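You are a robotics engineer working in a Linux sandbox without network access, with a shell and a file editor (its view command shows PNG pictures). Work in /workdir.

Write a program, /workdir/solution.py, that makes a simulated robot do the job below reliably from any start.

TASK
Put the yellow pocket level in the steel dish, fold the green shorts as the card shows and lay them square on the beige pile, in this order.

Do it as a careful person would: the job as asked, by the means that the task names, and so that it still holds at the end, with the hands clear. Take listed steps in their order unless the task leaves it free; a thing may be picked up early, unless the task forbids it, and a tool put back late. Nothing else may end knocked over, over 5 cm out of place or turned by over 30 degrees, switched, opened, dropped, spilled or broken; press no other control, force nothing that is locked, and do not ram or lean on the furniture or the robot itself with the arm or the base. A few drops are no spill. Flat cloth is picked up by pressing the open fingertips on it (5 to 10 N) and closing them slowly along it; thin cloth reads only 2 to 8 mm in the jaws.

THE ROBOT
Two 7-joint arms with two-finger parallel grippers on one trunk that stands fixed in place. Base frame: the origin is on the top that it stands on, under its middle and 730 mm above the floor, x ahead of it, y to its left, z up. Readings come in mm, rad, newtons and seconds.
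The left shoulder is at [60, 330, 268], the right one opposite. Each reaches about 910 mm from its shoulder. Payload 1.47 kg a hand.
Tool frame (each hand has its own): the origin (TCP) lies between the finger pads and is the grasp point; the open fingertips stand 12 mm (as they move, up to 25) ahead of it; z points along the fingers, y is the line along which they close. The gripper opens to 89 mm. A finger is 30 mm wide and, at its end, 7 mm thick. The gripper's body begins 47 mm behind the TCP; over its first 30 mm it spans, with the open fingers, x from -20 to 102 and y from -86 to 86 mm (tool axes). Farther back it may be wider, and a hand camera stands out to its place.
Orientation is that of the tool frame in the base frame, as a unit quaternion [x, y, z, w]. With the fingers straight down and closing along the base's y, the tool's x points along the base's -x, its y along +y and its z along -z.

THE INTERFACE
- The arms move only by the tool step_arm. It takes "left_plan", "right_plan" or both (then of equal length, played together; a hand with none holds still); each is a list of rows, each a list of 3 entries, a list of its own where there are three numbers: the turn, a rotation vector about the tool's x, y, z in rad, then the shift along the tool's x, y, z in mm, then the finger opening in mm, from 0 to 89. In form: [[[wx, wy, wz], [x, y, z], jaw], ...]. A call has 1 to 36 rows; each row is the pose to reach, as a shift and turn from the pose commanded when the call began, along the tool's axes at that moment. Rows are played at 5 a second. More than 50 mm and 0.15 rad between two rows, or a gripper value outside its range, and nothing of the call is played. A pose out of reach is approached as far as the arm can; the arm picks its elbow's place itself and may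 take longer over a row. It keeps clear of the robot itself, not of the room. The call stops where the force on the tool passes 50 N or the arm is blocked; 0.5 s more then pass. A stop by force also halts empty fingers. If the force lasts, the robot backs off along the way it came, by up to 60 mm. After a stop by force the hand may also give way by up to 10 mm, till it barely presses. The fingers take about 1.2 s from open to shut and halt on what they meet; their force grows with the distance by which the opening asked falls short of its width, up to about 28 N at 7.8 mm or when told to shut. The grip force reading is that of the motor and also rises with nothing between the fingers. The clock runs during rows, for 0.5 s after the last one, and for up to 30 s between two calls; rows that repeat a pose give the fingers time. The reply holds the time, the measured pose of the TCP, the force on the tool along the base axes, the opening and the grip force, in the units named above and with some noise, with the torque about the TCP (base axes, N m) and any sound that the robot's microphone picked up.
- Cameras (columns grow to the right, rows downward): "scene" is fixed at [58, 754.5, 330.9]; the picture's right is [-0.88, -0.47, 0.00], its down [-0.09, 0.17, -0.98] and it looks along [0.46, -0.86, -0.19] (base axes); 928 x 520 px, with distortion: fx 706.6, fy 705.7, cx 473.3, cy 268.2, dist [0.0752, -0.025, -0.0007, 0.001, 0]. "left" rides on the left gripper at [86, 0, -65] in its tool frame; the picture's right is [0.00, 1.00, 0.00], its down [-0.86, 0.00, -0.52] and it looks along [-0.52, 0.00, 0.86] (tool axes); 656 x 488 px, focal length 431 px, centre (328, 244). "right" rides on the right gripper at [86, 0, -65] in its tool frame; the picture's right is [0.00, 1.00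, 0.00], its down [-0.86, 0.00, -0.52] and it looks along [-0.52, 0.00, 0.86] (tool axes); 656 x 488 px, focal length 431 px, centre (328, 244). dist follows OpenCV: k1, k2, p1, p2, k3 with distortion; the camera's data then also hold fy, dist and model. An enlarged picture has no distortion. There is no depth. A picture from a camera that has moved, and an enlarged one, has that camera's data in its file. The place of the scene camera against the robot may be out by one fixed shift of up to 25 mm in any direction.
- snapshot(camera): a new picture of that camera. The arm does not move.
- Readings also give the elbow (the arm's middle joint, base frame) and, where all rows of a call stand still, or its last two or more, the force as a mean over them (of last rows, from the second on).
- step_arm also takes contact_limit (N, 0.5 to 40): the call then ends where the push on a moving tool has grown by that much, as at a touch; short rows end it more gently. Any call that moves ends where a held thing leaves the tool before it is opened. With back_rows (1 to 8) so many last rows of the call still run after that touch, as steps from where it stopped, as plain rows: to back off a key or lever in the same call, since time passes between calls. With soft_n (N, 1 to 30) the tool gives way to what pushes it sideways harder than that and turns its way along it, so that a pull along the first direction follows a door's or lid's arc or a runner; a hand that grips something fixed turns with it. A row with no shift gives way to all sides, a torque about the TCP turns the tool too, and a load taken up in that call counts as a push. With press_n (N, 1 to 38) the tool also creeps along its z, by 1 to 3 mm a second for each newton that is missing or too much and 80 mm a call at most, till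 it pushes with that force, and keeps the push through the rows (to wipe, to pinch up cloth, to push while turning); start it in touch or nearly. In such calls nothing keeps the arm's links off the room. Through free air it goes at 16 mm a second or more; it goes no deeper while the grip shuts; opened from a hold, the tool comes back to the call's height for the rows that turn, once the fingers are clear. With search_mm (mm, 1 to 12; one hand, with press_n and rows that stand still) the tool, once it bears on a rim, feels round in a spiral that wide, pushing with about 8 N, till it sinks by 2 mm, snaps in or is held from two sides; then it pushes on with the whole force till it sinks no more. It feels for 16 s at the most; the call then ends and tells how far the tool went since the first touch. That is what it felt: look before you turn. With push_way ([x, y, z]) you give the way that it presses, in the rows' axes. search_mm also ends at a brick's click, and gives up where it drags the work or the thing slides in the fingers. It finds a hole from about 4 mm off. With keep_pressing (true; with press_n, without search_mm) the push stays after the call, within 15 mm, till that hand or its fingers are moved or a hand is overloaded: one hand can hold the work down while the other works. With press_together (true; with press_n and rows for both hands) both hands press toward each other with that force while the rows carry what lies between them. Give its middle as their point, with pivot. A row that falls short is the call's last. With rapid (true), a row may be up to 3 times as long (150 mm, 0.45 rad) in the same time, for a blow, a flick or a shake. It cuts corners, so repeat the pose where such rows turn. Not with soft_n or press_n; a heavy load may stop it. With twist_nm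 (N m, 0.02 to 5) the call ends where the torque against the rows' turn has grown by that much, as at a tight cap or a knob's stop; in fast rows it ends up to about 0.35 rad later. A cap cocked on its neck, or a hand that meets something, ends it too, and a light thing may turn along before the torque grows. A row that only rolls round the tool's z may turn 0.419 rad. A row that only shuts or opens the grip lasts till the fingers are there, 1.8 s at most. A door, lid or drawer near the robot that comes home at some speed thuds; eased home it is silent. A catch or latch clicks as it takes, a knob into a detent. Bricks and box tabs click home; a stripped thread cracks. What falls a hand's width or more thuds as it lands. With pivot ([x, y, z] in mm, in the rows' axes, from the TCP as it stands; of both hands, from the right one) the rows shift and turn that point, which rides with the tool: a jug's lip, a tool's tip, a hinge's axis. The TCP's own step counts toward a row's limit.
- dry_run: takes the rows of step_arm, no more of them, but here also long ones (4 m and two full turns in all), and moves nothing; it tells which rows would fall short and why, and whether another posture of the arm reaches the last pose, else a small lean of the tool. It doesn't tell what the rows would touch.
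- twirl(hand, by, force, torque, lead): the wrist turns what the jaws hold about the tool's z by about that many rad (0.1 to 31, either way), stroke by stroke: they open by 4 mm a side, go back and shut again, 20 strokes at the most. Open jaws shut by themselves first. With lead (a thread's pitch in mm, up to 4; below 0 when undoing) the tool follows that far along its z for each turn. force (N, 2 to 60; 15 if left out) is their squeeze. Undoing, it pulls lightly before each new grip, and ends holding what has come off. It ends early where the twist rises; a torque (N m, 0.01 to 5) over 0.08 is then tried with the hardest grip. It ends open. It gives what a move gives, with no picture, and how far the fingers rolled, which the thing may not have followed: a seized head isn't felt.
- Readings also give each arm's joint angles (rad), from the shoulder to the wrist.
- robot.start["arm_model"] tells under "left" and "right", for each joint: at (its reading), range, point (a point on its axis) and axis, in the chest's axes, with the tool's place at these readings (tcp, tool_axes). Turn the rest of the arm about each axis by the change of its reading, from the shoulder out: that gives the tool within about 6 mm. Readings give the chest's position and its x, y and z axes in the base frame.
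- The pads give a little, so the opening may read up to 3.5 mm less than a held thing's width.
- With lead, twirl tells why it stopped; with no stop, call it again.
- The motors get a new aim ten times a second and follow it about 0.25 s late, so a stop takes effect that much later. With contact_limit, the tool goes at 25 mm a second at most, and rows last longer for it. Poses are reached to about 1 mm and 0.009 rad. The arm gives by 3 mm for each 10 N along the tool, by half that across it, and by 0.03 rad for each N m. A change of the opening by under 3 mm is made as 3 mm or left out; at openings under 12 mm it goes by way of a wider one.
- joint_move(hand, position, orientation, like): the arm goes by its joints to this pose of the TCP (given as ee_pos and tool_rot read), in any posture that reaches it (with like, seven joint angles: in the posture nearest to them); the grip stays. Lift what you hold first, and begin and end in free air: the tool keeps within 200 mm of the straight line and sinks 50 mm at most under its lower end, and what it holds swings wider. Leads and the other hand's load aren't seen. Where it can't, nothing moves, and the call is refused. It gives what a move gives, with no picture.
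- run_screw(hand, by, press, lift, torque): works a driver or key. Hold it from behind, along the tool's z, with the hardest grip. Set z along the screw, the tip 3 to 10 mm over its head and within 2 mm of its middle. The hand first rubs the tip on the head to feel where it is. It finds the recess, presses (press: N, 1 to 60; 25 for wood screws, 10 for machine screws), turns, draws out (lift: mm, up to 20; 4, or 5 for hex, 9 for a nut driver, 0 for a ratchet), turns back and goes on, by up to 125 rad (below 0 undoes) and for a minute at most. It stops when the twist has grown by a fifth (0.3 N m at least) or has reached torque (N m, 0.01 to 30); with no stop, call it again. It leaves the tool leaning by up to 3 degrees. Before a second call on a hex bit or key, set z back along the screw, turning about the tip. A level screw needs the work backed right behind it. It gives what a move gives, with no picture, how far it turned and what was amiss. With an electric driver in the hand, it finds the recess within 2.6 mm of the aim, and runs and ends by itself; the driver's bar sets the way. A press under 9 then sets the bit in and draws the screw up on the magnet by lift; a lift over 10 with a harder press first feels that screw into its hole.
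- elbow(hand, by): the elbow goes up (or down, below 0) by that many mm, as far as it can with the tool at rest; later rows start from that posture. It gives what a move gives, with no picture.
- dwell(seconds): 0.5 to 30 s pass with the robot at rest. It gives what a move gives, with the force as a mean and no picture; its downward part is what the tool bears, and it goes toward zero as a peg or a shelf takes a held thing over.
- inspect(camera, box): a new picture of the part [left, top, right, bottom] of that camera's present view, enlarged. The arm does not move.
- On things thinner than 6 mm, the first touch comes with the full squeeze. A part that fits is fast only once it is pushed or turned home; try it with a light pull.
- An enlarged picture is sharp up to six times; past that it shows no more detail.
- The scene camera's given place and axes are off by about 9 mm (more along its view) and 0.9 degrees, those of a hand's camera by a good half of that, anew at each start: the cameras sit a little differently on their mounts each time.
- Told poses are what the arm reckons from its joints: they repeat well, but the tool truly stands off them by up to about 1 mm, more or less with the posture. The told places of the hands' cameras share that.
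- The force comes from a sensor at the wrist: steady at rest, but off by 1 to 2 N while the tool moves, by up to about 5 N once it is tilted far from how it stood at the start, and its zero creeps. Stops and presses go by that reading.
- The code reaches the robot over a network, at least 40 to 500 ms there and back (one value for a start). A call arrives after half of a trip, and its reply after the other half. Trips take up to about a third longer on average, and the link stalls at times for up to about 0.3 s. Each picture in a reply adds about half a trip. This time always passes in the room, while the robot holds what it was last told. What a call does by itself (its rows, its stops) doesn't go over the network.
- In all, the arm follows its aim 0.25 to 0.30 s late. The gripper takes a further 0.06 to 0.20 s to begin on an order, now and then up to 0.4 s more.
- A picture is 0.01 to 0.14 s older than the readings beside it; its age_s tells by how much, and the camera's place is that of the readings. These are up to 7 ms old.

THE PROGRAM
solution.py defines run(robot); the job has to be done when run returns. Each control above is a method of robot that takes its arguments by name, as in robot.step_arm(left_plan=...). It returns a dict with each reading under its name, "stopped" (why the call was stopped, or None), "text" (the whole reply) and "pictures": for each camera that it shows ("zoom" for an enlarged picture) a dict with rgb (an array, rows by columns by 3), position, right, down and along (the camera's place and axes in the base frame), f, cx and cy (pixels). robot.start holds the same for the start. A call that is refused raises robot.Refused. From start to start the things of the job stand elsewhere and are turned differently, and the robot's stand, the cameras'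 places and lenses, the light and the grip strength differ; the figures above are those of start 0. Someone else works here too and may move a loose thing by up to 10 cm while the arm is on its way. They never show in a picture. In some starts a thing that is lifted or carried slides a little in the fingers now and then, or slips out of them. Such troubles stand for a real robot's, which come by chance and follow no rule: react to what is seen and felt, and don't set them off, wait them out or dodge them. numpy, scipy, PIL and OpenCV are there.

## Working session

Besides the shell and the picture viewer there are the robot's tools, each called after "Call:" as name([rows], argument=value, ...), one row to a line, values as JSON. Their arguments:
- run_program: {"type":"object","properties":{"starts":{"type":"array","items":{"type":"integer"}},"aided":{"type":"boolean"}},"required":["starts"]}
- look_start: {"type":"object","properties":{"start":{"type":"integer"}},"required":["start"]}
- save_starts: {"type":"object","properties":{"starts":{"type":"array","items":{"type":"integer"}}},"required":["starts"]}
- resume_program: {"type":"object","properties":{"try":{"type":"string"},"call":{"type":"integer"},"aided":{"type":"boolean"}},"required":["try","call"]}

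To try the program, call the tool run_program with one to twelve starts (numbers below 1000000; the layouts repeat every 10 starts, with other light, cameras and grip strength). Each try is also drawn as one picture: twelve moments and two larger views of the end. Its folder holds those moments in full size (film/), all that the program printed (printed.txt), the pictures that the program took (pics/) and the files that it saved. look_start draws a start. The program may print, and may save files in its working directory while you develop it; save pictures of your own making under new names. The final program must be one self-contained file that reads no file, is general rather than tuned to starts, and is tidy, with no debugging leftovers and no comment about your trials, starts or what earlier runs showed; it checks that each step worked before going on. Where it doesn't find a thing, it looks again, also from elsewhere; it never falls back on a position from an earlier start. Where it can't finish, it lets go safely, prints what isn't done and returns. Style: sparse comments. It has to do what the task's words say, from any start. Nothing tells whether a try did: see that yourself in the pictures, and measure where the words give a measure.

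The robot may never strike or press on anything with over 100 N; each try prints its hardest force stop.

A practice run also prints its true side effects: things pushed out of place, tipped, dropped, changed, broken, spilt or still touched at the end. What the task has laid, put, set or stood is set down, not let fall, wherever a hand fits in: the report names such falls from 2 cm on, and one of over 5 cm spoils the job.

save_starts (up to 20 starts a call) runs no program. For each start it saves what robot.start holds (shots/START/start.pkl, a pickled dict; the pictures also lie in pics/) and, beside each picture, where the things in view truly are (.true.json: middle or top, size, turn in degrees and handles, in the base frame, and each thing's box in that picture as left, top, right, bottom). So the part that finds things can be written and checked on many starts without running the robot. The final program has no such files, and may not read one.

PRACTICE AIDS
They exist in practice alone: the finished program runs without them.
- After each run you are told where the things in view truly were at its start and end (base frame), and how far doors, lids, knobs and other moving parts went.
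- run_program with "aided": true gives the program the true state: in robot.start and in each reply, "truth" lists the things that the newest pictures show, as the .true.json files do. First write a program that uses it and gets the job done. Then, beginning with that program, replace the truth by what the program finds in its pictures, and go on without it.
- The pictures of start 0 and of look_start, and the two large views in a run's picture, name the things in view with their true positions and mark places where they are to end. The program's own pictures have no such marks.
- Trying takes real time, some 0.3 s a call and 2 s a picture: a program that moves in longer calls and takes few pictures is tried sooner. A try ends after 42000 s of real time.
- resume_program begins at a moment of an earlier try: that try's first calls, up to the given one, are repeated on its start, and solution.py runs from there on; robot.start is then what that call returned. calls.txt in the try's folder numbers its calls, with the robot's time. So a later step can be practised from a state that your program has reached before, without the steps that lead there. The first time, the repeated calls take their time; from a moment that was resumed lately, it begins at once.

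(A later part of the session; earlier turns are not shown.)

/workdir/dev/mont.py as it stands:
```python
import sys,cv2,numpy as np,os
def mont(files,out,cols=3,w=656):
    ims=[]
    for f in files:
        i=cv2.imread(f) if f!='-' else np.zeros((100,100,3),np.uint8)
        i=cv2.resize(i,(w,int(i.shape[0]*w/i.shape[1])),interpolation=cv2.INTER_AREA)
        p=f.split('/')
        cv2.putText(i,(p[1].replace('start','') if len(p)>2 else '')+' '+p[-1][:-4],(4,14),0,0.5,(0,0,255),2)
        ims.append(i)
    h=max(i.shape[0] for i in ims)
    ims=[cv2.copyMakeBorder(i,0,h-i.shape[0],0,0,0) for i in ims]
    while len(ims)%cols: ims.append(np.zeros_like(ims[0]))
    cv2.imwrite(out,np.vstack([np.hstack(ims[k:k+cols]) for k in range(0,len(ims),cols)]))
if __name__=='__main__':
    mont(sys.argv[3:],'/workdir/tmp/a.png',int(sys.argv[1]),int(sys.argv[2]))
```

```bash
cd /workdir; cat src/e_site.py src/c_cloth.py; cat src/z_dev.py
```

```text
# Room to work

# In a frame of its own: the hands' stations as (x, y, z, heading), the table that the cloth sweeps, and the next grips.
Lay = namedtuple("Lay", "stations cloth then")


def both(x, span, z):
    return {"left": (x, span / 2, z, -90), "right": (x, -span / 2, z, 90)}


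def trail_lay(hand):
    s = SIDE[hand]
    stations = [{hand: (0, s * y, z, -s * 90)} for y, z in ((-280, 625), (60, 510), (330, 300))]
    return Lay(stations, [(-50, -s * 200), (50, -s * 200), (110, s * 150), (0, s * 300), (-110, s * 150)],
               {**stations[-1], OTHER[hand]: (0, -s * 90, 30, s * 90)})


def diagonal_lay(hand, span=480):
    s = SIDE[hand]
    stations = [both(-295, span, 520), both(-385, min(span, 450), 500), both(-55, span, 260), both(0, span, 75)]
    return Lay(stations, [(20, s * 260), (-370, s * 190), (-260, -s * 30), (-120, -s * 240), (20, -s * 260)],
               {**stations[-1], hand: (-300, s * 150, 30, 0)})


def hem_lay(span=480):
    stations = [both(260, span, 540), both(450, span, 490), both(230, span, 380), both(115, min(span, 400), 235), both(80, min(span, 350), 90)]
    return Lay(stations, [(470, 190), (250, 240), (60, 200), (60, -200), (250, -240), (470, -190)], both(425, 310, 30))


def waist_lay(span=315):
    stations = [both(-250, span, 560), both(-460, span, 505), both(-445, span, 478), both(0, span, 34)]
    return Lay(stations, [(30, 178), (-200, 240), (-410, 245), (-435, 0), (-410, -245), (-200, -240), (30, -178)],
               {"left": (-415, -25, 30, 0), "right": (-8, 0, 30, 180)})


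def loose_lay(hands):
    stations = [{hand: (x, SIDE[hand] * 130 * (len(hands) - 1), z, -SIDE[hand] * 90) for hand in hands} for x, z in ((-300, 420), (-100, 80))]
    return Lay(stations, waist_lay().cloth, {})


def centre_lay(span=430):
    """Skims the table at first, which draws the lower leg out."""
    low = V.get("low", 285)
    stations = [{"left": (-span / 2, y, z, 0), "right": (span / 2, y, z - drop, 180)}
                for y, z, drop in ((-150, 380, 60), (-350, 335, 72), (-345, low, 72), (-250, low - 65, 58), (0, 36, 0))]
    return Lay(stations, [(-240, 20), (-220, -350), (40, -350), (250, -280), (250, 20)],
               {"left": (-4, -6, 30, 90), "right": (-18, -190, 30, 90)})


def on_fold(right, x, z):
    """The hands' places on the second fold, with the right one at `right` from the left one."""
    return {hand: (*(FOLD_GRIP + [x, 0] + offset), PILE_TOP + z, 90) for hand, offset in zip(HANDS, (0, right))}


def half_lay(right):
    """Ends with the shorts on the outline FOLDED."""
    stations = [on_fold(right, x, z) for x, z in ((190, 315), (256, 288), (250, 243), (25, 66), (0, HOLD))]
    return Lay(stations, [*FOLDED, (280, -190), (280, 0)], {})


def over(value, limit, scale):
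    return (np.maximum(value - limit, 0) / scale) ** 2


def filled(polygon, step=60):
    hull = cv2.convexHull(np.float32(polygon))[:, 0]
    grid = grid_about(middle(hull), 420, step).reshape(-1, 2)
    return np.vstack([hull, resampled(hull, step), grid[inside(hull, grid)]])


def turned(vectors, yaws):
    c, s = np.cos(np.radians(yaws)), np.sin(np.radians(yaws))
    return np.stack([c * vectors[..., 0] - s * vectors[..., 1], s * vectors[..., 0] + c * vectors[..., 1]], -1)


def placed(origins, yaws, local):
    """Local points in each of many frames."""
    return origins[:, None] + turned(np.atleast_2d(local), yaws[:, None])


def dragged(yaws, start, end, steps=5):
    """Origins and directions of the folded shorts as they trail behind the left hand."""
    lever, shift = FOLD_GRIP - DRAG_CENTRE, (end - start) / steps
    pivot = lever / (lever @ lever + DRAG_GYRATION ** 2)
    track = [(start - turned(FOLD_GRIP, yaws), yaws)]
    for k in range(1, steps + 1):
        arm = turned(pivot, yaws)
        yaws = yaws + np.degrees(arm[:, 0] * shift[:, 1] - arm[:, 1] * shift[:, 0])
        track.append((start + k * shift - turned(FOLD_GRIP, yaws), yaws))
    return track


def ranked(origins, yaws, cost, count=6):
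    """The numbers of the cheapest frames that differ from each other."""
    for _ in range(count):
        best = np.argmin(cost)
        log("   place", origins[best], "%.0f" % yaws[best], "cost %.1f" % cost.min())  #dev
        yield best
        cost = np.where((norm(origins - origins[best]) < 35) & (np.abs(yaws - yaws[best]) < 12), np.inf, cost)


class Site:
    """What stands on the table, and what it costs to bring cloth or hands near it."""

    def __init__(self, chain, card, dish, pile):
        self.chain, self.card, self.dish, self.pile = chain, card, dish, pile

    def off_pile(self, points):
        low, high = FOLDED.min(0), FOLDED.max(0)
        return Frame(self.pile.out((low + high) / 2), self.pile.yaw).beyond(points, high - low)

    def floor(self, xy):
        return PILE_TOP if self.off_pile(xy) < 30 else DISH[2] if self.dish.beyond(xy, DISH) < 35 else 0.0

    def clear(self, xy):
        """Whether a hand can go down there."""
        return (xy[0] < WORK_DEPTH + 45 and self.card.beyond(xy, CARD) > 35 and self.dish.beyond(xy, DISH) > 25 and norm(xy) > 115
                and all(norm(xy - chain.shoulder[:2]) > 125 for chain in self.chain.values()))

    def hindrance(self, points, mind_pile=True):
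        cost = over(-self.card.beyond(points, CARD), -15, 8) + over(points[..., 0], WORK_DEPTH + 70, 10)
        cost += over(-self.dish.beyond(points, DISH), -15, 25) + mind_pile * over(-self.off_pile(points), 0, 50)
        cost += over(-points[..., 1], max(370, 70 - self.dish.origin[1]), 25)
        for post in (np.zeros(2), *(chain.shoulder[:2] for chain in self.chain.values())):
            cost += over(-norm(points - post), -70, 20) + over(-norm(points - post), -150, 120)
        return cost.max(-1) + 3 * cost.mean(-1)

    def effort(self, origins, yaws, station, tight=False):
        aloof, apart, tilt, care = (168, 0, 36, 0.08) if tight else (235, 175, 18, 1)
        places = {hand: placed(origins, yaws, entry)[:, 0] for hand, entry in station.items()}
        cost = np.zeros(len(origins))
        for hand, (_, _, z, heading) in station.items():
            chain, xy = self.chain[hand], places[hand]
            out = xy - chain.shoulder[:2]
            reach = norm(out) + 1e-6
            p = np.c_[xy, np.full(len(xy), z)]
            upright = chain.excess(p, DOWN)
            lean = np.sign(upright) * np.radians(tilt + z / 25)
            leaning = chain.excess(p, np.c_[out * (np.sin(lean) / reach)[:, None], -np.cos(lean)])
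            cost += care * over(np.abs(upright), 0, 25 + z / 5)
            cost += over(leaning * np.sign(upright), 0, 6)
            cost += over(xy[:, 0], WORK_DEPTH, 5) + over(-xy[:, 0], -60, 6) + over(-reach, -140, 6)
            cost += over(-norm(xy), -130, 6) + over(-norm(xy - self.chain[OTHER[hand]].shoulder[:2]), -aloof, 10)
            cost += over(np.abs(yaws + heading - chain.bearing(xy)), 160, 2)
            if z < CARD_TOP:
                cost += over(-self.card.beyond(xy, CARD), -75, 6)
            if z < 40:
                cost += over(-self.dish.beyond(xy, DISH), -70, 8) + over(-self.off_pile(xy), -45, 15)
            for other, room in ((self.chain[OTHER[hand]].shoulder[:2], 120), (places.get(OTHER[hand]), apart)):
                if other is not None:
                    other = other - chain.shoulder[:2]
                    nearest = np.clip((other * out).sum(1) / reach ** 2, 0, 1)[:, None] * out
                    cost += over(-norm(other - nearest), -room, 6)
        return cost

    def strain(self, hand, xy, heading=None):
        """The effort of one grip on the table."""
        heading = self.chain[hand].bearing(xy) if heading is None else heading
        return self.effort(xy[None], np.zeros(1), {hand: (0, 0, 50, heading)})[0]

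    def cost(self, lay, origins, yaws):
        return (sum(self.effort(origins, yaws, station) for station in (*lay.stations, lay.then))
                + self.hindrance(placed(origins, yaws, filled(lay.cloth))))

    def places(self, lay):
        """Frames in which a lay has room, the best first."""
        x, y, yaws = np.mgrid[20:WORK_DEPTH + 1:15, -480:400:15, -48:49:8].reshape(3, -1)
        origins = np.c_[x, y]
        keep = np.argsort(sum(self.effort(origins, yaws, station) for station in (lay.then, lay.stations[1], lay.stations[-1])))[:5000]
        origins, yaws = origins[keep], yaws[keep]
        return (Frame(origins[i], yaws[i]) for i in ranked(origins, yaws, self.cost(lay, origins, yaws) + (yaws / 40) ** 2))

    def tracks(self, lay):
        """Ways from where the last fold can be laid down to the top of the pile, the best first.

        Each is two lists of frames: both hands draw the shorts through the first, the left hand alone through the second.
        """
        rng, count = np.random.default_rng(0), 15000
        end, pulls = self.pile.out(FOLD_GRIP), np.radians(self.pile.yaw + rng.uniform(105, 165, count))
        lengths = rng.uniform(20, 280, count) * (rng.random(count) < 0.6)
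        shifts = rng.uniform([0, -260, -20], [170, 0, 20], (count, 3)) * rng.uniform(0.1, 1, (count, 1)) * (rng.random((count, 1)) < 0.85)
        lag = V.get("lag", 4) * np.minimum((lengths - shifts[:, 1]) / 40, 1)
        alone = dragged(self.pile.yaw + lag, np.tile(end, (count, 1)), end - lengths[:, None] * np.c_[np.cos(pulls), np.sin(pulls)])[::-1]
        origins, yaws = alone[0]
        together = [(origins + part * turned(shifts[:, :2], yaws), yaws + part * shifts[:, 2]) for part in np.linspace(1, 0, 5)]
        forced = dragged(together[0][1], *(placed(*together[i], FOLD_GRIP)[:, 0] for i in (0, -1)))[-1][1] - yaws
        cost = sum(self.effort(*together[0], station, True) for station in lay.stations)
        cost += sum(self.effort(*state, lay.stations[-1], True) for state in together[2::2])
        cost += np.max([self.hindrance(placed(*state, filled(lay.cloth)), False) for state in together[::2] + alone[3:4]], axis=0)
        cost += (forced / 10) ** 2 + ((yaws - lag - self.pile.yaw) / 6) ** 2 + (norm(shifts) + 2 * lengths) / 60 + (lengths > 0)
        for i in ranked(*together[0], cost):
            log("   track forced %.0f alone %.0f" % (forced[i], lengths[i]), "shift", shifts[i])  #dev
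            yield [[Frame(origins[i], yaws[i]) for origins, yaws in part] for part in (together, alone)]

# The shorts' outline

Corner = namedtuple("Corner", "point ahead behind")  # with the ways of its two edges, counter-clockwise


def shorts_in(view, z=6, least=20000):
    outlines = view.outlines(view.green(), z)
    return outlines[0] if outlines and area(outlines[0]) > least else None


def bends(outline, k=12):
    a, b = outline - np.roll(outline, k, 0), np.roll(outline, -k, 0) - outline
    return np.degrees(np.arctan2(a[:, 0] * b[:, 1] - a[:, 1] * b[:, 0], (a * b).sum(1)))


def corner_at(outline, i):
    ahead, behind = (unit(np.diff(outline.take([i + 4 * s, i + 25 * s], 0, mode="wrap"), axis=0)[0]) for s in (1, -1))
    return Corner(outline[i], ahead, behind)


def corner_near(outline, point, reach=25):
    near = norm(outline - point) < reach
    return corner_at(outline, int(np.argmax(np.where(near, bends(outline), -999)))) if near.any() else None


def outermost(outline, direction):
    return corner_near(outline, outline[np.argmax(outline @ way(direction))])


def sharp_bends(outline, least=38):
    bend = bends(outline)
    return np.flatnonzero((bend > least) & (bend >= np.max([np.roll(bend, k) for k in range(-10, 11)], axis=0)))


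def bow(outline, i, j):
    """How far the outline between two of its points lies inside their chord."""
    part = outline.take(np.arange(i, i + (j - i) % len(outline) + 1), 0, mode="wrap")
    return (part - outline[i]) @ perp(unit(outline[j] - outline[i]))


def crotch(outline):
    """The way in which the gap between the legs opens, if one shows."""
    hull = np.sort(cv2.convexHull(np.float32(outline), returnPoints=False).ravel())
    i, j = max(zip(hull, np.roll(hull, -1)), key=lambda ends: bow(outline, *ends).max())
    return perp(unit(outline[i] - outline[j])) if bow(outline, i, j).max() > 85 else None


def find_waist(outline, direction):
    """The corners, counter-clockwise, of a waistband that lies open on one side of the outline."""
    bend, n, legs, best = bends(outline), len(outline), crotch(outline), None
    for i in sharp_bends(outline, 30):
        for j in sharp_bends(outline, 30):
            chord = outline[j] - outline[i]
            inward = perp(unit(chord))
            if not 295 < norm(chord) < 380 or inward @ way(direction) > -0.7 or legs is not None and inward @ legs < 0.72:
                continue
            sag = np.abs(bow(outline, i, j)).max()
            seams = min(unit(outline[(i - 55) % n] - outline[i]) @ inward, unit(outline[(j + 55) % n] - outline[j]) @ inward)
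            score = bend[i] + bend[j] - sag
            if sag < 42 and seams > 0.7 and (best is None or score > best[0]):
                best = score, (corner_at(outline, i), corner_at(outline, j))


def inside(outline, points):
    contour = np.float32(outline)
    return np.array([cv2.pointPolygonTest(contour, (float(x), float(y)), False) > 0 for x, y in points])


def inner_hems(view, body, seam=0.0):
    """The legs' inner hem corners, left then right, in a frame on the waistband that points away from the legs."""
    along, across = np.arange(-540.0, -340.0, 2.0), seam + np.arange(-130.0, 131.0, 2.0)
    grid = body.out(np.dstack(np.meshgrid(along, across, indexing="ij")))
    cloth = cv2.medianBlur((view.from_above(view.green(), grid, 4) > 0.5).astype(np.uint8), 5) > 0
    ends = np.where(cloth.any(0), along[cloth.argmax(0)], 0)
    hem = max(np.percentile(ends[side], 20) for side in (across > seam + 40, across < seam - 40))
    bare = across[ends > hem + 34]
    runs = [run for run in np.split(bare, np.flatnonzero(np.diff(bare) > 3) + 1) if len(run)]
    gap = min(runs, key=lambda run: np.abs(run - seam).min()) if runs else [seam]
    strips = [(ends[np.abs(across - edge - side * 26) < 12], edge) for side, edge in ((1, gap[-1]), (-1, gap[0]))]
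    if hem > -385 or not all(len(strip) and np.median(strip) < -385 for strip, _ in strips):
        return None
    return np.array([[np.median(strip), edge] for strip, edge in strips])


def folded_edge(outline, yaw):
    """A frame on the far end of the straight edge of shorts that lie leg on leg, pointing to the waist."""
    frame = Frame(middle(outline), yaw)
    for _ in range(4):
        local = frame.into(outline)
        top = np.percentile(local[:, 0], 94)
        stations = np.arange(top - 260, top - 40, 10)
        edge = [local[np.abs(local[:, 0] - s) < 5, 1].max(initial=-500) for s in stations]
        slope, offset = np.polyfit(stations, edge, 1)
        frame = Frame(frame.out([top, offset + slope * top]), frame.yaw + np.degrees(np.arctan(slope)))
    return frame


def span_at(local, x):
    """The right and left ends of an outline's cross-section."""
    band = local[np.abs(local[:, 0] - x) < 8, 1]
    return (band.min(), band.max()) if len(band) else (0.0, 0.0)


def untidiness(outline, pile):
    """By about how many mm an outline misses that of a pair folded neatly on the pile; below 0 if it doesn't."""
    local = pile.into(outline)
    proud = np.array([FOLDED_BOX[0] - local.min(0), local.max(0) - FOLDED_BOX[1]])
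    frame, miss = fitted(FOLDED, outline, pile)
    log("   proud", proud.ravel(), "size", proud.sum(0), "turn %.1f miss %.1f" % (wrap(frame.yaw - pile.yaw), miss))  #dev
    return max(proud.max() - 16, -proud.min() - 22, np.abs(proud.sum(0)).max() - 19, 3 * (abs(wrap(frame.yaw - pile.yaw)) - 7), 3 * (miss - 9))


# ---- development overlay
import time, builtins, traceback
np.set_printoptions(precision=1, suppress=True, linewidth=220)
GHOST = False
LIMIT = 9000
FORCE = True
V = {}
T0 = time.time()
_log = open("log.txt", "w")
STATE = {"n": 0, "ghost": None, "truth": None, "slid": False}

def log(*a):
    builtins.print(*a, file=_log, flush=True)

def fs(f):
    return "None" if f is None else "(%.0f,%.0f,%.1f)" % (*f.origin, f.yaw)

def note(job, tag):
    A = job.arms
    log("  ", tag, "t=%.1f real=%.0f" % (A.last["time_s"], time.time() - T0), *["| %s %s g%.1f F%s" % (h[0], A.measured(h)[0].round().astype(int).tolist(), A.gap(h), A.force(h).round(1).tolist()) for h in HANDS if A.jaw[h] < 88 or tag == "touch" and A.pos(h)[2] < 100])

def tr(job, *names):
    for t in STATE["truth"] or []:
        if any(n in t["name"] for n in names):
            log("      T", t["name"][:12], *["%s=%s" % (k, str(t[k]).replace(".0", "").replace(" ", "")) for k in ("centre", "top", "yaw", "own_corners", "top_z", "lies_open") if k in t])

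def _look(self, hand):
    r = self.robot.snapshot(camera=hand)
    STATE["truth"] = r.get("truth")
    return View(r["pictures"][hand], self.camera_shift[hand])
Arms.look = _look

def keep(job, tag, outline, *marks, z=6):
    STATE["n"] += 1
    v = job.view
    c = v.on_level(np.array([v.c]), z)[0]
    half, mm = (260, 0.8) if tag == "F" else (360, 1.1)
    s = np.arange(half, -half, -mm)
    U, W = np.meshgrid(s, s, indexing="ij")
    px = v.pixel(np.dstack([c[0] + U, c[1] + W, np.full_like(U, z)])).astype(np.float32)
    im = cv2.remap(v.rgb, px[..., 0], px[..., 1], cv2.INTER_LINEAR)[:, :, ::-1].copy()
    for m, col in zip(marks, ((255, 80, 0), (0, 0, 255))):
        cv2.polylines(im, [((half - (m - c))[:, ::-1] / mm).round().astype(np.int32)], True, col, 1)
    cv2.imwrite("k%02d%s.png" % (STATE["n"], tag), im)
    log("== k%02d%s t=%.1f real=%.0f area %.0f" % (STATE["n"], tag, job.arms.last["time_s"], time.time() - T0, area(outline)))
    tr(job, "green", "beige")
    if time.time() - T0 > LIMIT and tag in "AHBC" or FORCE and STATE.get("F") and tag == "H":
        raise Enough()
    if tag == "F": STATE["F"] = True

class Enough(BaseException):
    pass

def again(job):
    log("PASSED")
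    if FORCE: raise Trouble("once more")

def troubled(job):
    if GHOST and STATE.get("tried"): raise Enough()
    STATE["tried"] = True

def glance(job):
    if not GHOST:
        STATE["truth"] = job.arms.robot.snapshot(camera="scene").get("truth"); tr(job, "green")

def pressing(press):
    return {} if GHOST else {"press_n": press}

def ghost_floor(arms, hand):
    return 125 if GHOST and STATE.get("cloth") else -99

def ghost(job, kind, frame, side=1):
    if not GHOST: return
    P = {"T": [(0, -side * 130), (90, side * 30), (90, side * 300), (-90, side * 300), (-90, side * 30)],
         "B": [(20, side * 260), (-150, side * 240), (-320, side * 158), (-230, -side * 30), (-100, -side * 60), (-100, -side * 240), (20, -side * 260)],
         "H": [(445, 175), (220, 235), (0, 180), (0, -180), (220, -235), (445, -175)],
         "C": [(25, 178), (-200, 240), (-410, 245), (-435, 35), (-230, 0), (-435, -35), (-410, -245), (-200, -240), (25, -178)],
         "D": [(-240, 20), (-250, -250), (0, -232), (250, -160), (250, 20)], "F": FOLDED}[kind]
    P = resampled(frame.out(np.array(P, float)))
    STATE["ghost"] = P if area(P) > 0 else P[::-1]

def ghost_outline(job, outline):
    STATE["cloth"] = True
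    return STATE["ghost"] if GHOST and STATE["ghost"] is not None else outline

def ghost_hems(hems, after=False):
    return np.array([[-455., 8 if after else 35], [-450, -8 if after else -35]]) if GHOST else hems

def setup(robot):
    V.update(variant(robot))
    log("variant", V)
    if GHOST:
        Arms.holds = lambda self, hand: self.jaw[hand] == 0
    inner = Job.fold
    def fold(self):
        try: return inner(self)
        except (Trouble, robot.Refused) as e: log("END", e); raise
        except Enough: log("END enough"); raise Trouble("enough")
        except Exception: log(traceback.format_exc()); raise
    Job.fold = fold
```

```bash
cd /workdir; ls runs/039_start184 runs/039_start184/pics | head -80; grep -n "" runs/039_start184/calls.txt | sed -n '95,135p' | cut -c1-220
```

```text
runs/039_start184:
calls.txt
film
film.png
k01A.png
k02T.png
k03B.png
k04H.png
k05C.png
k06T.png
k07B.png
k08H.png
k09C.png
k10D.png
k11F.png
k12A.png
log.txt
pics
printed.txt
solution.py

runs/039_start184/pics:
000_left.json
000_left.png
000_right.json
000_right.png
000_scene.json
000_scene.png
005_right.json
005_right.png
009_left.json
009_left.png
011_left.json
011_left.png
014_left.json
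014_left.png
016_left.json
016_left.png
020_right.json
020_right.png
023_right.json
023_right.png
025_right.json
025_right.png
031_right.json
031_right.png
045_right.json
045_right.png
049_left.json
049_left.png
056_right.json
056_right.png
067_left.json
067_left.png
072_left.json
072_left.png
081_scene.json
081_scene.png
088_right.json
088_right.png
093_right.json
093_right.png
101_scene.json
101_scene.png
109_left.json
109_left.png
115_right.json
115_right.png
116_left.json
116_left.png
127_scene.json
127_scene.png
135_left.json
135_left.png
143_left.json
143_left.png
152_right.json
152_right.png
156_right.json
156_right.png
95:95 183.0 s step_arm
96:96 192.2 s step_arm
97:97 192.9 s dry_run
98:98 196.8 s step_arm
99:99 198.0 s step_arm
100:100 199.3 s step_arm
101:101 200.6 s step_arm
102:102 200.9 s snapshot
103:103 203.6 s step_arm
104:104 208.1 s step_arm
105:105 210.7 s step_arm
106:106 212.6 s step_arm
107:107 214.6 s joint_move
108:108 218.3 s joint_move
109:109 218.6 s snapshot
110:110 220.7 s joint_move
111:111 222.1 s step_arm
112:112 223.3 s step_arm
113:113 228.0 s joint_move
114:114 229.6 s step_arm
115:115 229.9 s dry_run
116:116 230.3 s snapshot
117:117 232.0 s step_arm
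118:118 233.5 s step_arm
119:119 238.8 s step_arm
120:120 239.3 s dry_run
121:121 248.1 s step_arm
122:122 249.3 s step_arm
123:123 253.3 s joint_move
124:124 253.7 s snapshot
125:125 257.1 s joint_move
126:126 258.6 s step_arm
127:127 258.9 s dry_run
128:128 259.3 s snapshot
129:129 261.1 s step_arm
130:130 262.5 s step_arm
131:131 267.4 s step_arm
132:132 268.0 s dry_run
133:133 272.8 s step_arm
134:134 273.1 s snapshot
135:135 275.1 s step_arm
```

```bash
cd /workdir; cat runs/039_start184/printed.txt | cut -c1-400 | head -40; grep -n -B6 -A4 "passed its limit" runs/039_start180/log.txt | cut -c1-260; grep -l "passed its limit\|blocked" runs/03*/log.txt; cat runs/039_start184/pics/135_left.json; cat runs/039_start184/pics/109_left.json 2>/dev/null
```

```text
Starting the shorts over: the shorts don't lie neatly on the pile
Not done: enough
99-   pinched t=215.8 real=4045 | l [212, -34, 31] g6.4 F[1.5, 1.0, 8.4] | r [520, -274, 30] g7.6 F[-0.3, 1.8, 8.4]
100-   place [455. -45.] -48 cost 48.8
101-   carried t=218.7 real=4145 | l [210, 3, 376] g4.4 F[1.0, -0.3, -1.6] | r [476, -294, 316] g6.8 F[-0.2, 0.6, -0.9]
102-   carried t=219.8 real=4173 | l [205, 9, 379] g4.4 F[2.0, -1.6, -2.0] | r [482, -299, 319] g6.8 F[-1.7, 1.5, -0.4]
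103-      T green work s centre=[327,-126,226] own_corners=[[162,57,149],[159,46,118],[460,-303,125],[481,-256,145]] top_z=379 lies_open=0.15
104-   carried t=222.1 real=4247 | l [56, -125, 336] g4.4 F[2.5, -1.7, -1.9] | r [333, -434, 263] g6.8 F[-1.5, 2.1, -0.8]
105:   !! stopped in row 14 (left hand): the force on the tool passed its limit at 72 N (the readings are from after the stop); the commanded pose is now the measured one
106-   carried t=225.4 real=4364 | l [299, 94, 53] g4.4 F[-0.1, -0.8, 1.5] | r [579, -212, 45] g6.8 F[-0.5, 1.5, -1.0]
107-   q ('l', [22, -55, 1, 122, -10, 90, 20])
108-   pile miss 1.2
109-   q ('r', [54, -34, 2, 108, -25, 88, 53])
runs/039_start180/log.txt
runs/039_start184/log.txt
{"position": [328.1, -56.7, 679.4], "right": [0.0046, -1.0, 0.0008], "down": [-1.0, -0.0046, 0.0003], "along": [-0.0003, -0.0008, -1.0], "f": 430.8, "cx": 328.0, "cy": 244.0, "age_s": 0.046}{"position": [338.2, 73.6, 679.9], "right": [-0.0008, -1.0, -0.0003], "down": [-1.0, 0.0008, -0.0017], "along": [0.0017, 0.0003, -1.0], "f": 430.8, "cx": 328.0, "cy": 244.0, "age_s": 0.017}
```

```bash
cd /workdir; python3 dev/mont.py 3 600 runs/039_start184/k04H.png runs/039_start184/k05C.png runs/039_start184/pics/127_scene.png runs/039_start184/pics/143_left.png runs/039_start184/pics/135_left.png runs/039_start184/pics/152_right.png
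```

```text
(no output)
```

View /workdir/tmp/a.png

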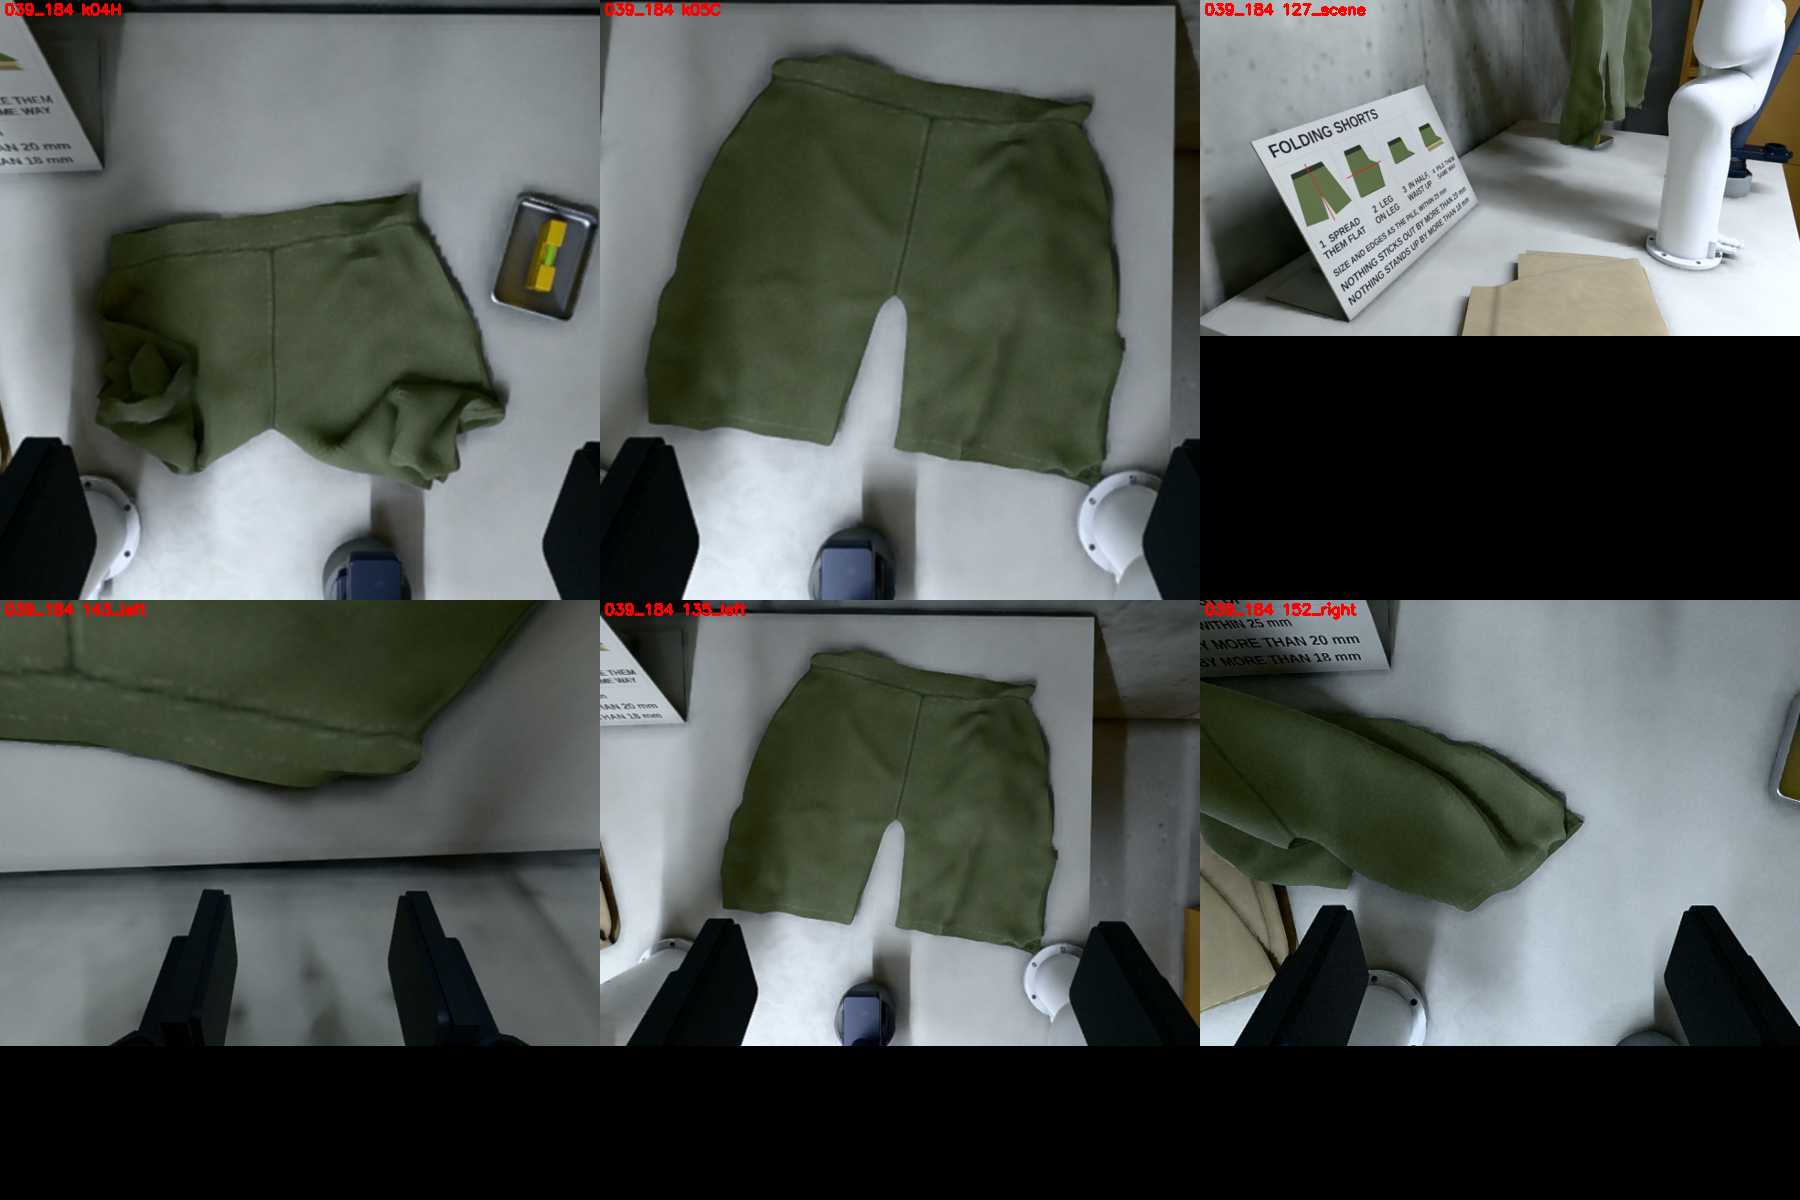

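```bash
cd /workdir; cat tmp/t2.py; for s in 180 181 182 183 184 185 186 187 189 194 196; do echo "#### $s"; grep -n "pat t=\|== k..F\|proud\|PASSED\|TROUBLE\|track \|leg on leg" -A0 runs/039_start$s/log.txt | cut -c1-200 | grep -v "pat t="; grep -A3 "== k..F" runs/039_start$s/log.txt | grep " T " | cut -c1-220; done
```

```text
exec(open('/workdir/tmp/p.py').read())
for f in ['/workdir/runs/036_start164/k04H.png','/workdir/runs/036_start164/k07H.png','/workdir/runs/036_start164/k08A.png']:
    im=cv2.imread(f); n=im.shape[0]
    v=View(dict(rgb=im[:,:,::-1],right=[0,-1,0],down=[-1,0,0],along=[0,0,-1],position=np.array([0,0,1100.]),f=1000,cx=n/2,cy=n/2))
    o=shorts_in(v,0)
    c=crotch(o); print(f, c, [find_waist(o,a) is not None for a in (0,-35,35,180)])
    b=bends(o); print([(o[i].round(),round(b[i])) for i in sharp_bends(o,30)])
#### 180
114:leg on leg (617,-209,-52.0) length 486 width 280 area 123151 [-197.1    0.1 -255.9    0.1 -279.9    0.1 -303.   -10.2]
--
120:   track forced 0 alone 0 shift [ 0. -0. -0.]
--
122:   track forced -1 alone 0 shift [  8.  -33.7   1.5]
--
124:   track forced -3 alone 0 shift [34.2 -9.2 -6.5]
--
126:   track forced -5 alone 0 shift [  3.2 -72.5   2.5]
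--
128:   track forced -10 alone 0 shift [   1.7 -108.3    1.1]
--
130:   track forced -14 alone 0 shift [ 14.2 -41.8 -11.6]
131:track (225,421,-3.2) (225,421,-3.2) (225,421,-3.2)
--
137:== k07F t=275.8 real=5443 area 74595
--
141:   proud [ 5.8 -0.3 -0.9  4.5] size [4.9 4.2] turn 3.7 miss 5.2
--
--
--
--
--
--
--
156:== k08F t=301.5 real=5883 area 75186
--
160:   proud [ 6.3 -1.1  4.2  4.1] size [10.4  3. ] turn 2.9 miss 5.0
161:PASSED
162:TROUBLE once more
      T green work s centre=[331,281,44] own_corners=[[440,165,44],[380,128,51],[471,224,37],[454,253,34]] top_z=68 lies_open=0.3
      T folded beige centre=[347,260,24] yaw=-94
      T green work s centre=[331,281,43] own_corners=[[439,166,45],[379,124,45],[474,224,34],[453,253,34]] top_z=62 lies_open=0.31
      T folded beige centre=[347,260,24] yaw=-94
#### 181
104:leg on leg (611,191,-12.1) length 473 width 271 area 115974 [-190.9    0.6 -247.2    0.1 -271.1   -2.  -287.3  -12.6]
--
110:   track forced -4 alone 130 shift [  4.5 -30.9  -0.8]
--
112:   track forced -2 alone 113 shift [  5.1 -23.7  -0.1]
--
114:   track forced -13 alone 144 shift [  7.2 -92.5  -4.4]
--
116:   track forced -9 alone 145 shift [  9.5 -52.7  -5. ]
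--
118:   track forced -17 alone 102 shift [  10.6 -197.2   -1.2]
--
120:   track forced -21 alone 154 shift [   2.1 -210.8   -4.3]
121:track (151,602,8.7) (141,632,9.4) (111,767,-4.5)
--
130:== k07F t=296.3 real=5582 area 70439
--
134:   proud [ 8.6 19.   1.5 -0.5] size [10.1 18.5] turn -4.0 miss 5.1
--
--
--
--
--
--
--
149:== k08F t=323.6 real=6021 area 71332
--
153:   proud [13.7 18.   1.7 -0.3] size [15.3 17.7] turn -3.4 miss 4.3
154:TROUBLE the shorts don't lie neatly on the pile
      T green work s centre=[211,611,42] own_corners=[[269,456,42],[223,429,40],[338,528,60],[339,546,43]] top_z=71 lies_open=0.31
      T folded beige centre=[227,604,24] yaw=-95
      T green work s centre=[211,611,42] own_corners=[[271,456,43],[227,427,35],[342,525,46],[335,540,36]] top_z=62 lies_open=0.31
      T folded beige centre=[227,604,24] yaw=-95
#### 182
51:TROUBLE the cloth slipped out of the fingers
--
132:leg on leg (624,114,-19.8) length 482 width 268 area 115970 [-184.6    1.5 -243.1   -0.2 -268.2   -0.6 -284.7   -8.1]
--
138:   track forced -2 alone 0 shift [  5.1 -14.   -1.2]
--
140:   track forced -2 alone 0 shift [ 18.7 -45.9   0. ]
--
142:   track forced -3 alone 0 shift [ 30.1 -80.6   1.6]
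--
144:   track forced -5 alone 0 shift [ 40.3 -12.3  -8.9]
--
146:   track forced -4 alone 0 shift [   2.3 -102.6    7.3]
--
148:   track forced -3 alone 0 shift [  35.9 -126.4    6.3]
149:track (239,666,-13.9) (237,680,-12.7) (238,681,-14.1)
--
156:== k09F t=373.1 real=7130 area 67011
--
160:   proud [  5.8 -15.8   5.5  -5.5] size [ 11.3 -21.3] turn -1.8 miss 6.8
--
--
--
--
--
--
--
175:== k10F t=403.8 real=7605 area 67898
--
179:   proud [  6.7 -16.4   5.1  -7.8] size [ 11.9 -24.2] turn -1.4 miss 6.4
180:TROUBLE the shorts don't lie neatly on the pile
      T green work s centre=[315,518,45] own_corners=[[356,372,43],[324,390,42],[427,454,63],[432,436,44]] top_z=81 lies_open=0.29
      T folded beige centre=[326,499,24] yaw=-104
      T green work s centre=[314,518,44] own_corners=[[359,371,41],[329,389,35],[429,452,54],[432,434,37]] top_z=68 lies_open=0.29
      T folded beige centre=[326,499,24] yaw=-104
#### 183
107:leg on leg (614,192,-12.6) length 482 width 271 area 115011 [-188.9    0.8 -242.2   -0.3 -271.3   -0.7 -281.2   -6.3]
--
113:   track forced -5 alone 0 shift [ 0.7 -0.9 -4. ]
--
115:   track forced -5 alone 0 shift [  4.4 -34.9  -1.4]
--
117:   track forced -5 alone 0 shift [  3.2 -72.5   2.5]
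--
119:   track forced -6 alone 0 shift [   4.1 -111.2    5. ]
--
121:   track forced -10 alone 0 shift [   5.4 -148.8    5. ]
--
123:   track forced -15 alone 0 shift [ 16.3 -73.7 -10.4]
124:track (248,678,-11.4) (248,678,-7.4) (248,679,-7.5)
--
130:== k07F t=310.1 real=5488 area 78690
--
134:   proud [  3.6 -26.7  32.4  58. ] size [36.  31.3] turn -6.2 miss 11.1
135:TROUBLE the shorts don't lie neatly on the pile
--
151:TROUBLE the cloth slipped out of the fingers
--
164:TROUBLE the cloth slipped out of the fingers
      T green work s centre=[393,577,43] own_corners=[[394,640,33],[360,421,34],[456,430,43],[505,685,8]] top_z=87 lies_open=0.34
      T folded beige centre=[355,509,24] yaw=-98
#### 184
159:leg on leg (619,192,-12.3) length 485 width 273 area 119168 [-188.3    0.8 -248.3   -0.3 -272.9    0.7 -286.2   -3.5]
--
165:   track forced -18 alone 69 shift [   3.7 -135.    -6.7]
--
167:   track forced -21 alone 45 shift [  13.2 -157.6  -10.8]
--
169:   track forced -15 alone 100 shift [ 28.2 -68.3 -13.1]
--
171:   track forced -16 alone 88 shift [  27.1 -122.1   -9.8]
--
173:   track forced -22 alone 92 shift [  18.2 -178.6  -11.2]
--
175:   track forced -16 alone 41 shift [  29.7 -113.5  -10. ]
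176:track (149,556,15.8) (93,680,22.5) (25,689,22.7)
--
185:== k11F t=486.4 real=9734 area 73605
--
189:   proud [11.3 24.7 -0.8  1.4] size [10.5 26.1] turn 0.5 miss 5.8
190:TROUBLE the shorts don't lie neatly on the pile
      T green work s centre=[186,593,42] own_corners=[[324,472,34],[260,426,4],[335,601,57],[314,597,51]] top_z=72 lies_open=0.31
      T folded beige centre=[202,598,24] yaw=-67
#### 185
107:leg on leg (612,181,-10.8) length 479 width 265 area 114041 [-192.4    1.5 -245.    -0.2 -265.5    0.2 -273.2   -8.7]
--
113:   track forced -21 alone 0 shift [  15.7 -106.   -15. ]
--
115:   track forced -22 alone 0 shift [  1.2 -68.9 -15.6]
--
117:   track forced -24 alone 0 shift [   2.6 -151.6  -12.8]
--
119:   track forced -22 alone 0 shift [  37.  -138.6  -18.2]
--
121:   track forced -27 alone 0 shift [   4.  -188.6  -15. ]
--
123:   track forced -19 alone 27 shift [ 26.5 -62.9 -17.3]
124:track (236,556,6.7) (182,649,21.8) (183,652,17.8)
--
131:== k07F t=294.7 real=5547 area 69236
--
135:   proud [15.8 14.3  5.3 -0.8] size [21.1 13.5] turn -5.5 miss 4.8
--
--
--
--
--
--
--
150:== k08F t=324.3 real=6014 area 70315
--
154:   proud [15.8 14.   5.5 -1.9] size [21.3 12.1] turn -5.0 miss 4.2
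155:TROUBLE the shorts don't lie neatly on the pile
      T green work s centre=[334,544,43] own_corners=[[441,408,39],[407,386,21],[468,509,69],[471,528,47]] top_z=81 lies_open=0.29
      T folded beige centre=[355,545,24] yaw=-73
      T green work s centre=[334,544,42] own_corners=[[443,408,36],[407,385,22],[480,507,54],[479,518,41]] top_z=72 lies_open=0.3
      T folded beige centre=[355,545,24] yaw=-73
#### 186
114:leg on leg (612,186,-12.8) length 465 width 280 area 117984 [-197.1    0.2 -247.8    0.3 -280.5   -0.2 -297.1   -0.7]
--
120:   track forced 0 alone 240 shift [ 0. -0.  0.]
--
122:   track forced -7 alone 247 shift [  8.2 -31.   -4.7]
--
124:   track forced -14 alone 239 shift [  7.4 -77.8  -7. ]
--
126:   track forced 0 alone 248 shift [ 0. -0. -0.]
--
128:   track forced 0 alone 250 shift [ 0. -0. -0.]
--
130:   track forced -14 alone 242 shift [  15.  -117.1   -5.8]
131:track (175,542,4.4) (175,542,4.4) (77,767,-7.9)
--
139:== k07F t=351.5 real=6004 area 70094
--
143:   proud [-9.3 23.6  5.2 -8.3] size [-4.1 15.2] turn 0.4 miss 6.7
--
--
--
--
--
--
--
158:== k08F t=385.3 real=6562 area 70759
--
162:   proud [-7.6 22.8  6.4 -8.4] size [-1.2 14.4] turn 0.3 miss 5.6
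163:TROUBLE the shorts don't lie neatly on the pile
      T green work s centre=[178,608,42] own_corners=[[228,451,35],[173,415,23],[316,538,51],[306,552,44]] top_z=74 lies_open=0.32
      T folded beige centre=[182,597,24] yaw=-98
      T green work s centre=[178,608,41] own_corners=[[227,450,35],[174,419,18],[322,535,35],[309,551,38]] top_z=62 lies_open=0.33
      T folded beige centre=[182,597,24] yaw=-98
#### 187
109:leg on leg (615,195,-11.3) length 482 width 264 area 117942 [-187.6    2.5 -240.4   -0.9 -264.1    2.  -287.2   -9. ]
--
115:   track forced -2 alone 0 shift [ 2.6 -8.3 -1. ]
--
117:   track forced -3 alone 0 shift [  6.8 -41.4   0.7]
--
119:   track forced -2 alone 0 shift [ 37.  -22.3  -4.8]
--
121:   track forced -4 alone 0 shift [ 43.5 -57.7  -3.9]
--
123:   track forced -2 alone 0 shift [  2.2 -76.4   5.8]
--
125:   track forced -4 alone 0 shift [ 35.7 -93.6   1.3]
126:track (192,661,-4.4) (190,670,-3.4) (190,670,-4.2)
--
133:== k07F t=282.6 real=5643 area 68389
--
137:   proud [  2.7 -17.   -3.5   1.5] size [ -0.8 -15.5] turn 0.1 miss 5.6
--
--
--
--
--
--
--
152:== k08F t=309.7 real=6088 area 68913
--
156:   proud [  3.4 -17.2  -2.4  -0.5] size [  0.9 -17.7] turn 0.9 miss 5.4
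157:PASSED
158:TROUBLE once more
      T green work s centre=[294,528,44] own_corners=[[373,384,43],[364,393,34],[421,457,64],[427,476,33]] top_z=76 lies_open=0.28
      T folded beige centre=[310,507,24] yaw=-94
      T green work s centre=[294,528,43] own_corners=[[372,383,44],[364,393,34],[427,453,46],[427,472,33]] top_z=69 lies_open=0.29
      T folded beige centre=[310,507,24] yaw=-94
#### 189
157:leg on leg (635,118,-19.9) length 487 width 275 area 122771 [-181.4   -0.  -250.4    0.1 -275.5    2.3 -297.6  -12.8]
--
163:   track forced -9 alone 0 shift [  8.5 -19.4  -7.1]
--
165:   track forced -6 alone 0 shift [ 49.8  -3.7 -12.1]
--
167:   track forced -9 alone 0 shift [ 27.4 -56.   -6.7]
--
169:   track forced -8 alone 0 shift [ 64.4 -54.6 -12.1]
--
171:   track forced -8 alone 0 shift [ 49.  -87.1  -6.1]
--
173:   track forced -9 alone 0 shift [ 12.2 -89.4  -1.6]
174:track (165,621,4.8) (153,639,11.8) (154,640,9.9)
--
181:== k12F t=467.3 real=8993 area 71662
--
185:   proud [19.   4.7 -5.5 -1.8] size [13.5  2.9] turn -2.9 miss 6.0
--
--
--
--
--
--
--
200:== k13F t=500.7 real=9437 area 71828
--
204:   proud [19.4  4.9 -6.3 -1.1] size [13.2  3.9] turn -2.7 miss 5.7
205:TROUBLE the shorts don't lie neatly on the pile
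      T green work s centre=[283,516,43] own_corners=[[377,394,39],[354,404,39],[404,484,54],[411,512,38]] top_z=74 lies_open=0.29
      T folded beige centre=[306,510,24] yaw=-81
      T green work s centre=[283,516,43] own_corners=[[377,391,38],[355,403,36],[406,483,49],[412,511,36]] top_z=71 lies_open=0.3
      T folded beige centre=[306,510,24] yaw=-81
#### 194
107:leg on leg (616,190,-12.9) length 480 width 272 area 120851 [-197.8    0.8 -250.5   -0.  -271.8    0.6 -289.7   -7. ]
--
113:   track forced -22 alone 70 shift [   5.  -101.8  -14.7]
--
115:   track forced -19 alone 117 shift [   7.3 -103.8  -10.9]
--
117:   track forced -20 alone 83 shift [  24.  -149.8  -12.1]
--
119:   track forced -17 alone 120 shift [ 32.6 -78.9 -14.5]
--
121:   track forced -24 alone 71 shift [  29.6 -199.7  -14.8]
--
123:   track forced -19 alone 47 shift [   3.9 -195.2   -2.4]
124:track (126,546,17.4) (68,629,32.1) (22,689,22.8)
--
133:== k07F t=277.4 real=5628 area 72221
--
137:   proud [ 43.7  20.4 -11.   -0.8] size [32.7 19.6] turn -8.4 miss 6.0
138:TROUBLE the shorts don't lie neatly on the pile
      T green work s centre=[166,584,43] own_corners=[[290,467,37],[214,442,45],[298,550,62],[307,578,47]] top_z=77 lies_open=0.3
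      T folded beige centre=[202,598,24] yaw=-67
#### 196
104:leg on leg (605,191,-11.1) length 469 width 257 area 108663 [-185.9    0.9 -237.    -1.2 -256.8   -0.8 -269.6   -8.8]
--
110:   track forced 1 alone 191 shift [ 0.6 -1.1  1.2]
--
112:   track forced 0 alone 225 shift [ 0. -0. -0.]
--
114:   track forced 0 alone 241 shift [ 0. -0.  0.]
--
116:   track forced -5 alone 229 shift [  9.2 -48.2  -1.3]
--
118:   track forced -12 alone 231 shift [  3.4 -82.5  -4.5]
--
120:   track forced -10 alone 201 shift [  12.1 -200.9   10.1]
121:track (190,613,-5.3) (190,614,-6.5) (75,767,-7.8)
--
129:== k07F t=283.3 real=5831 area 65603
--
133:   proud [ -8.3 -18.5   3.3  -1.3] size [ -4.9 -19.9] turn 6.7 miss 7.4
--
--
--
--
--
--
--
148:== k08F t=310.8 real=6234 area 66616
--
152:   proud [ -5.9 -19.    3.5  -0.2] size [ -2.4 -19.1] turn 6.1 miss 6.7
153:TROUBLE the shorts don't lie neatly on the pile
      T green work s centre=[184,623,43] own_corners=[[250,488,40],[235,463,46],[311,560,65],[313,563,55]] top_z=79 lies_open=0.29
      T folded beige centre=[182,597,24] yaw=-98
      T green work s centre=[184,623,42] own_corners=[[250,488,39],[232,464,43],[319,554,47],[318,555,42]] top_z=70 lies_open=0.3
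      T folded beige centre=[182,597,24] yaw=-98
```

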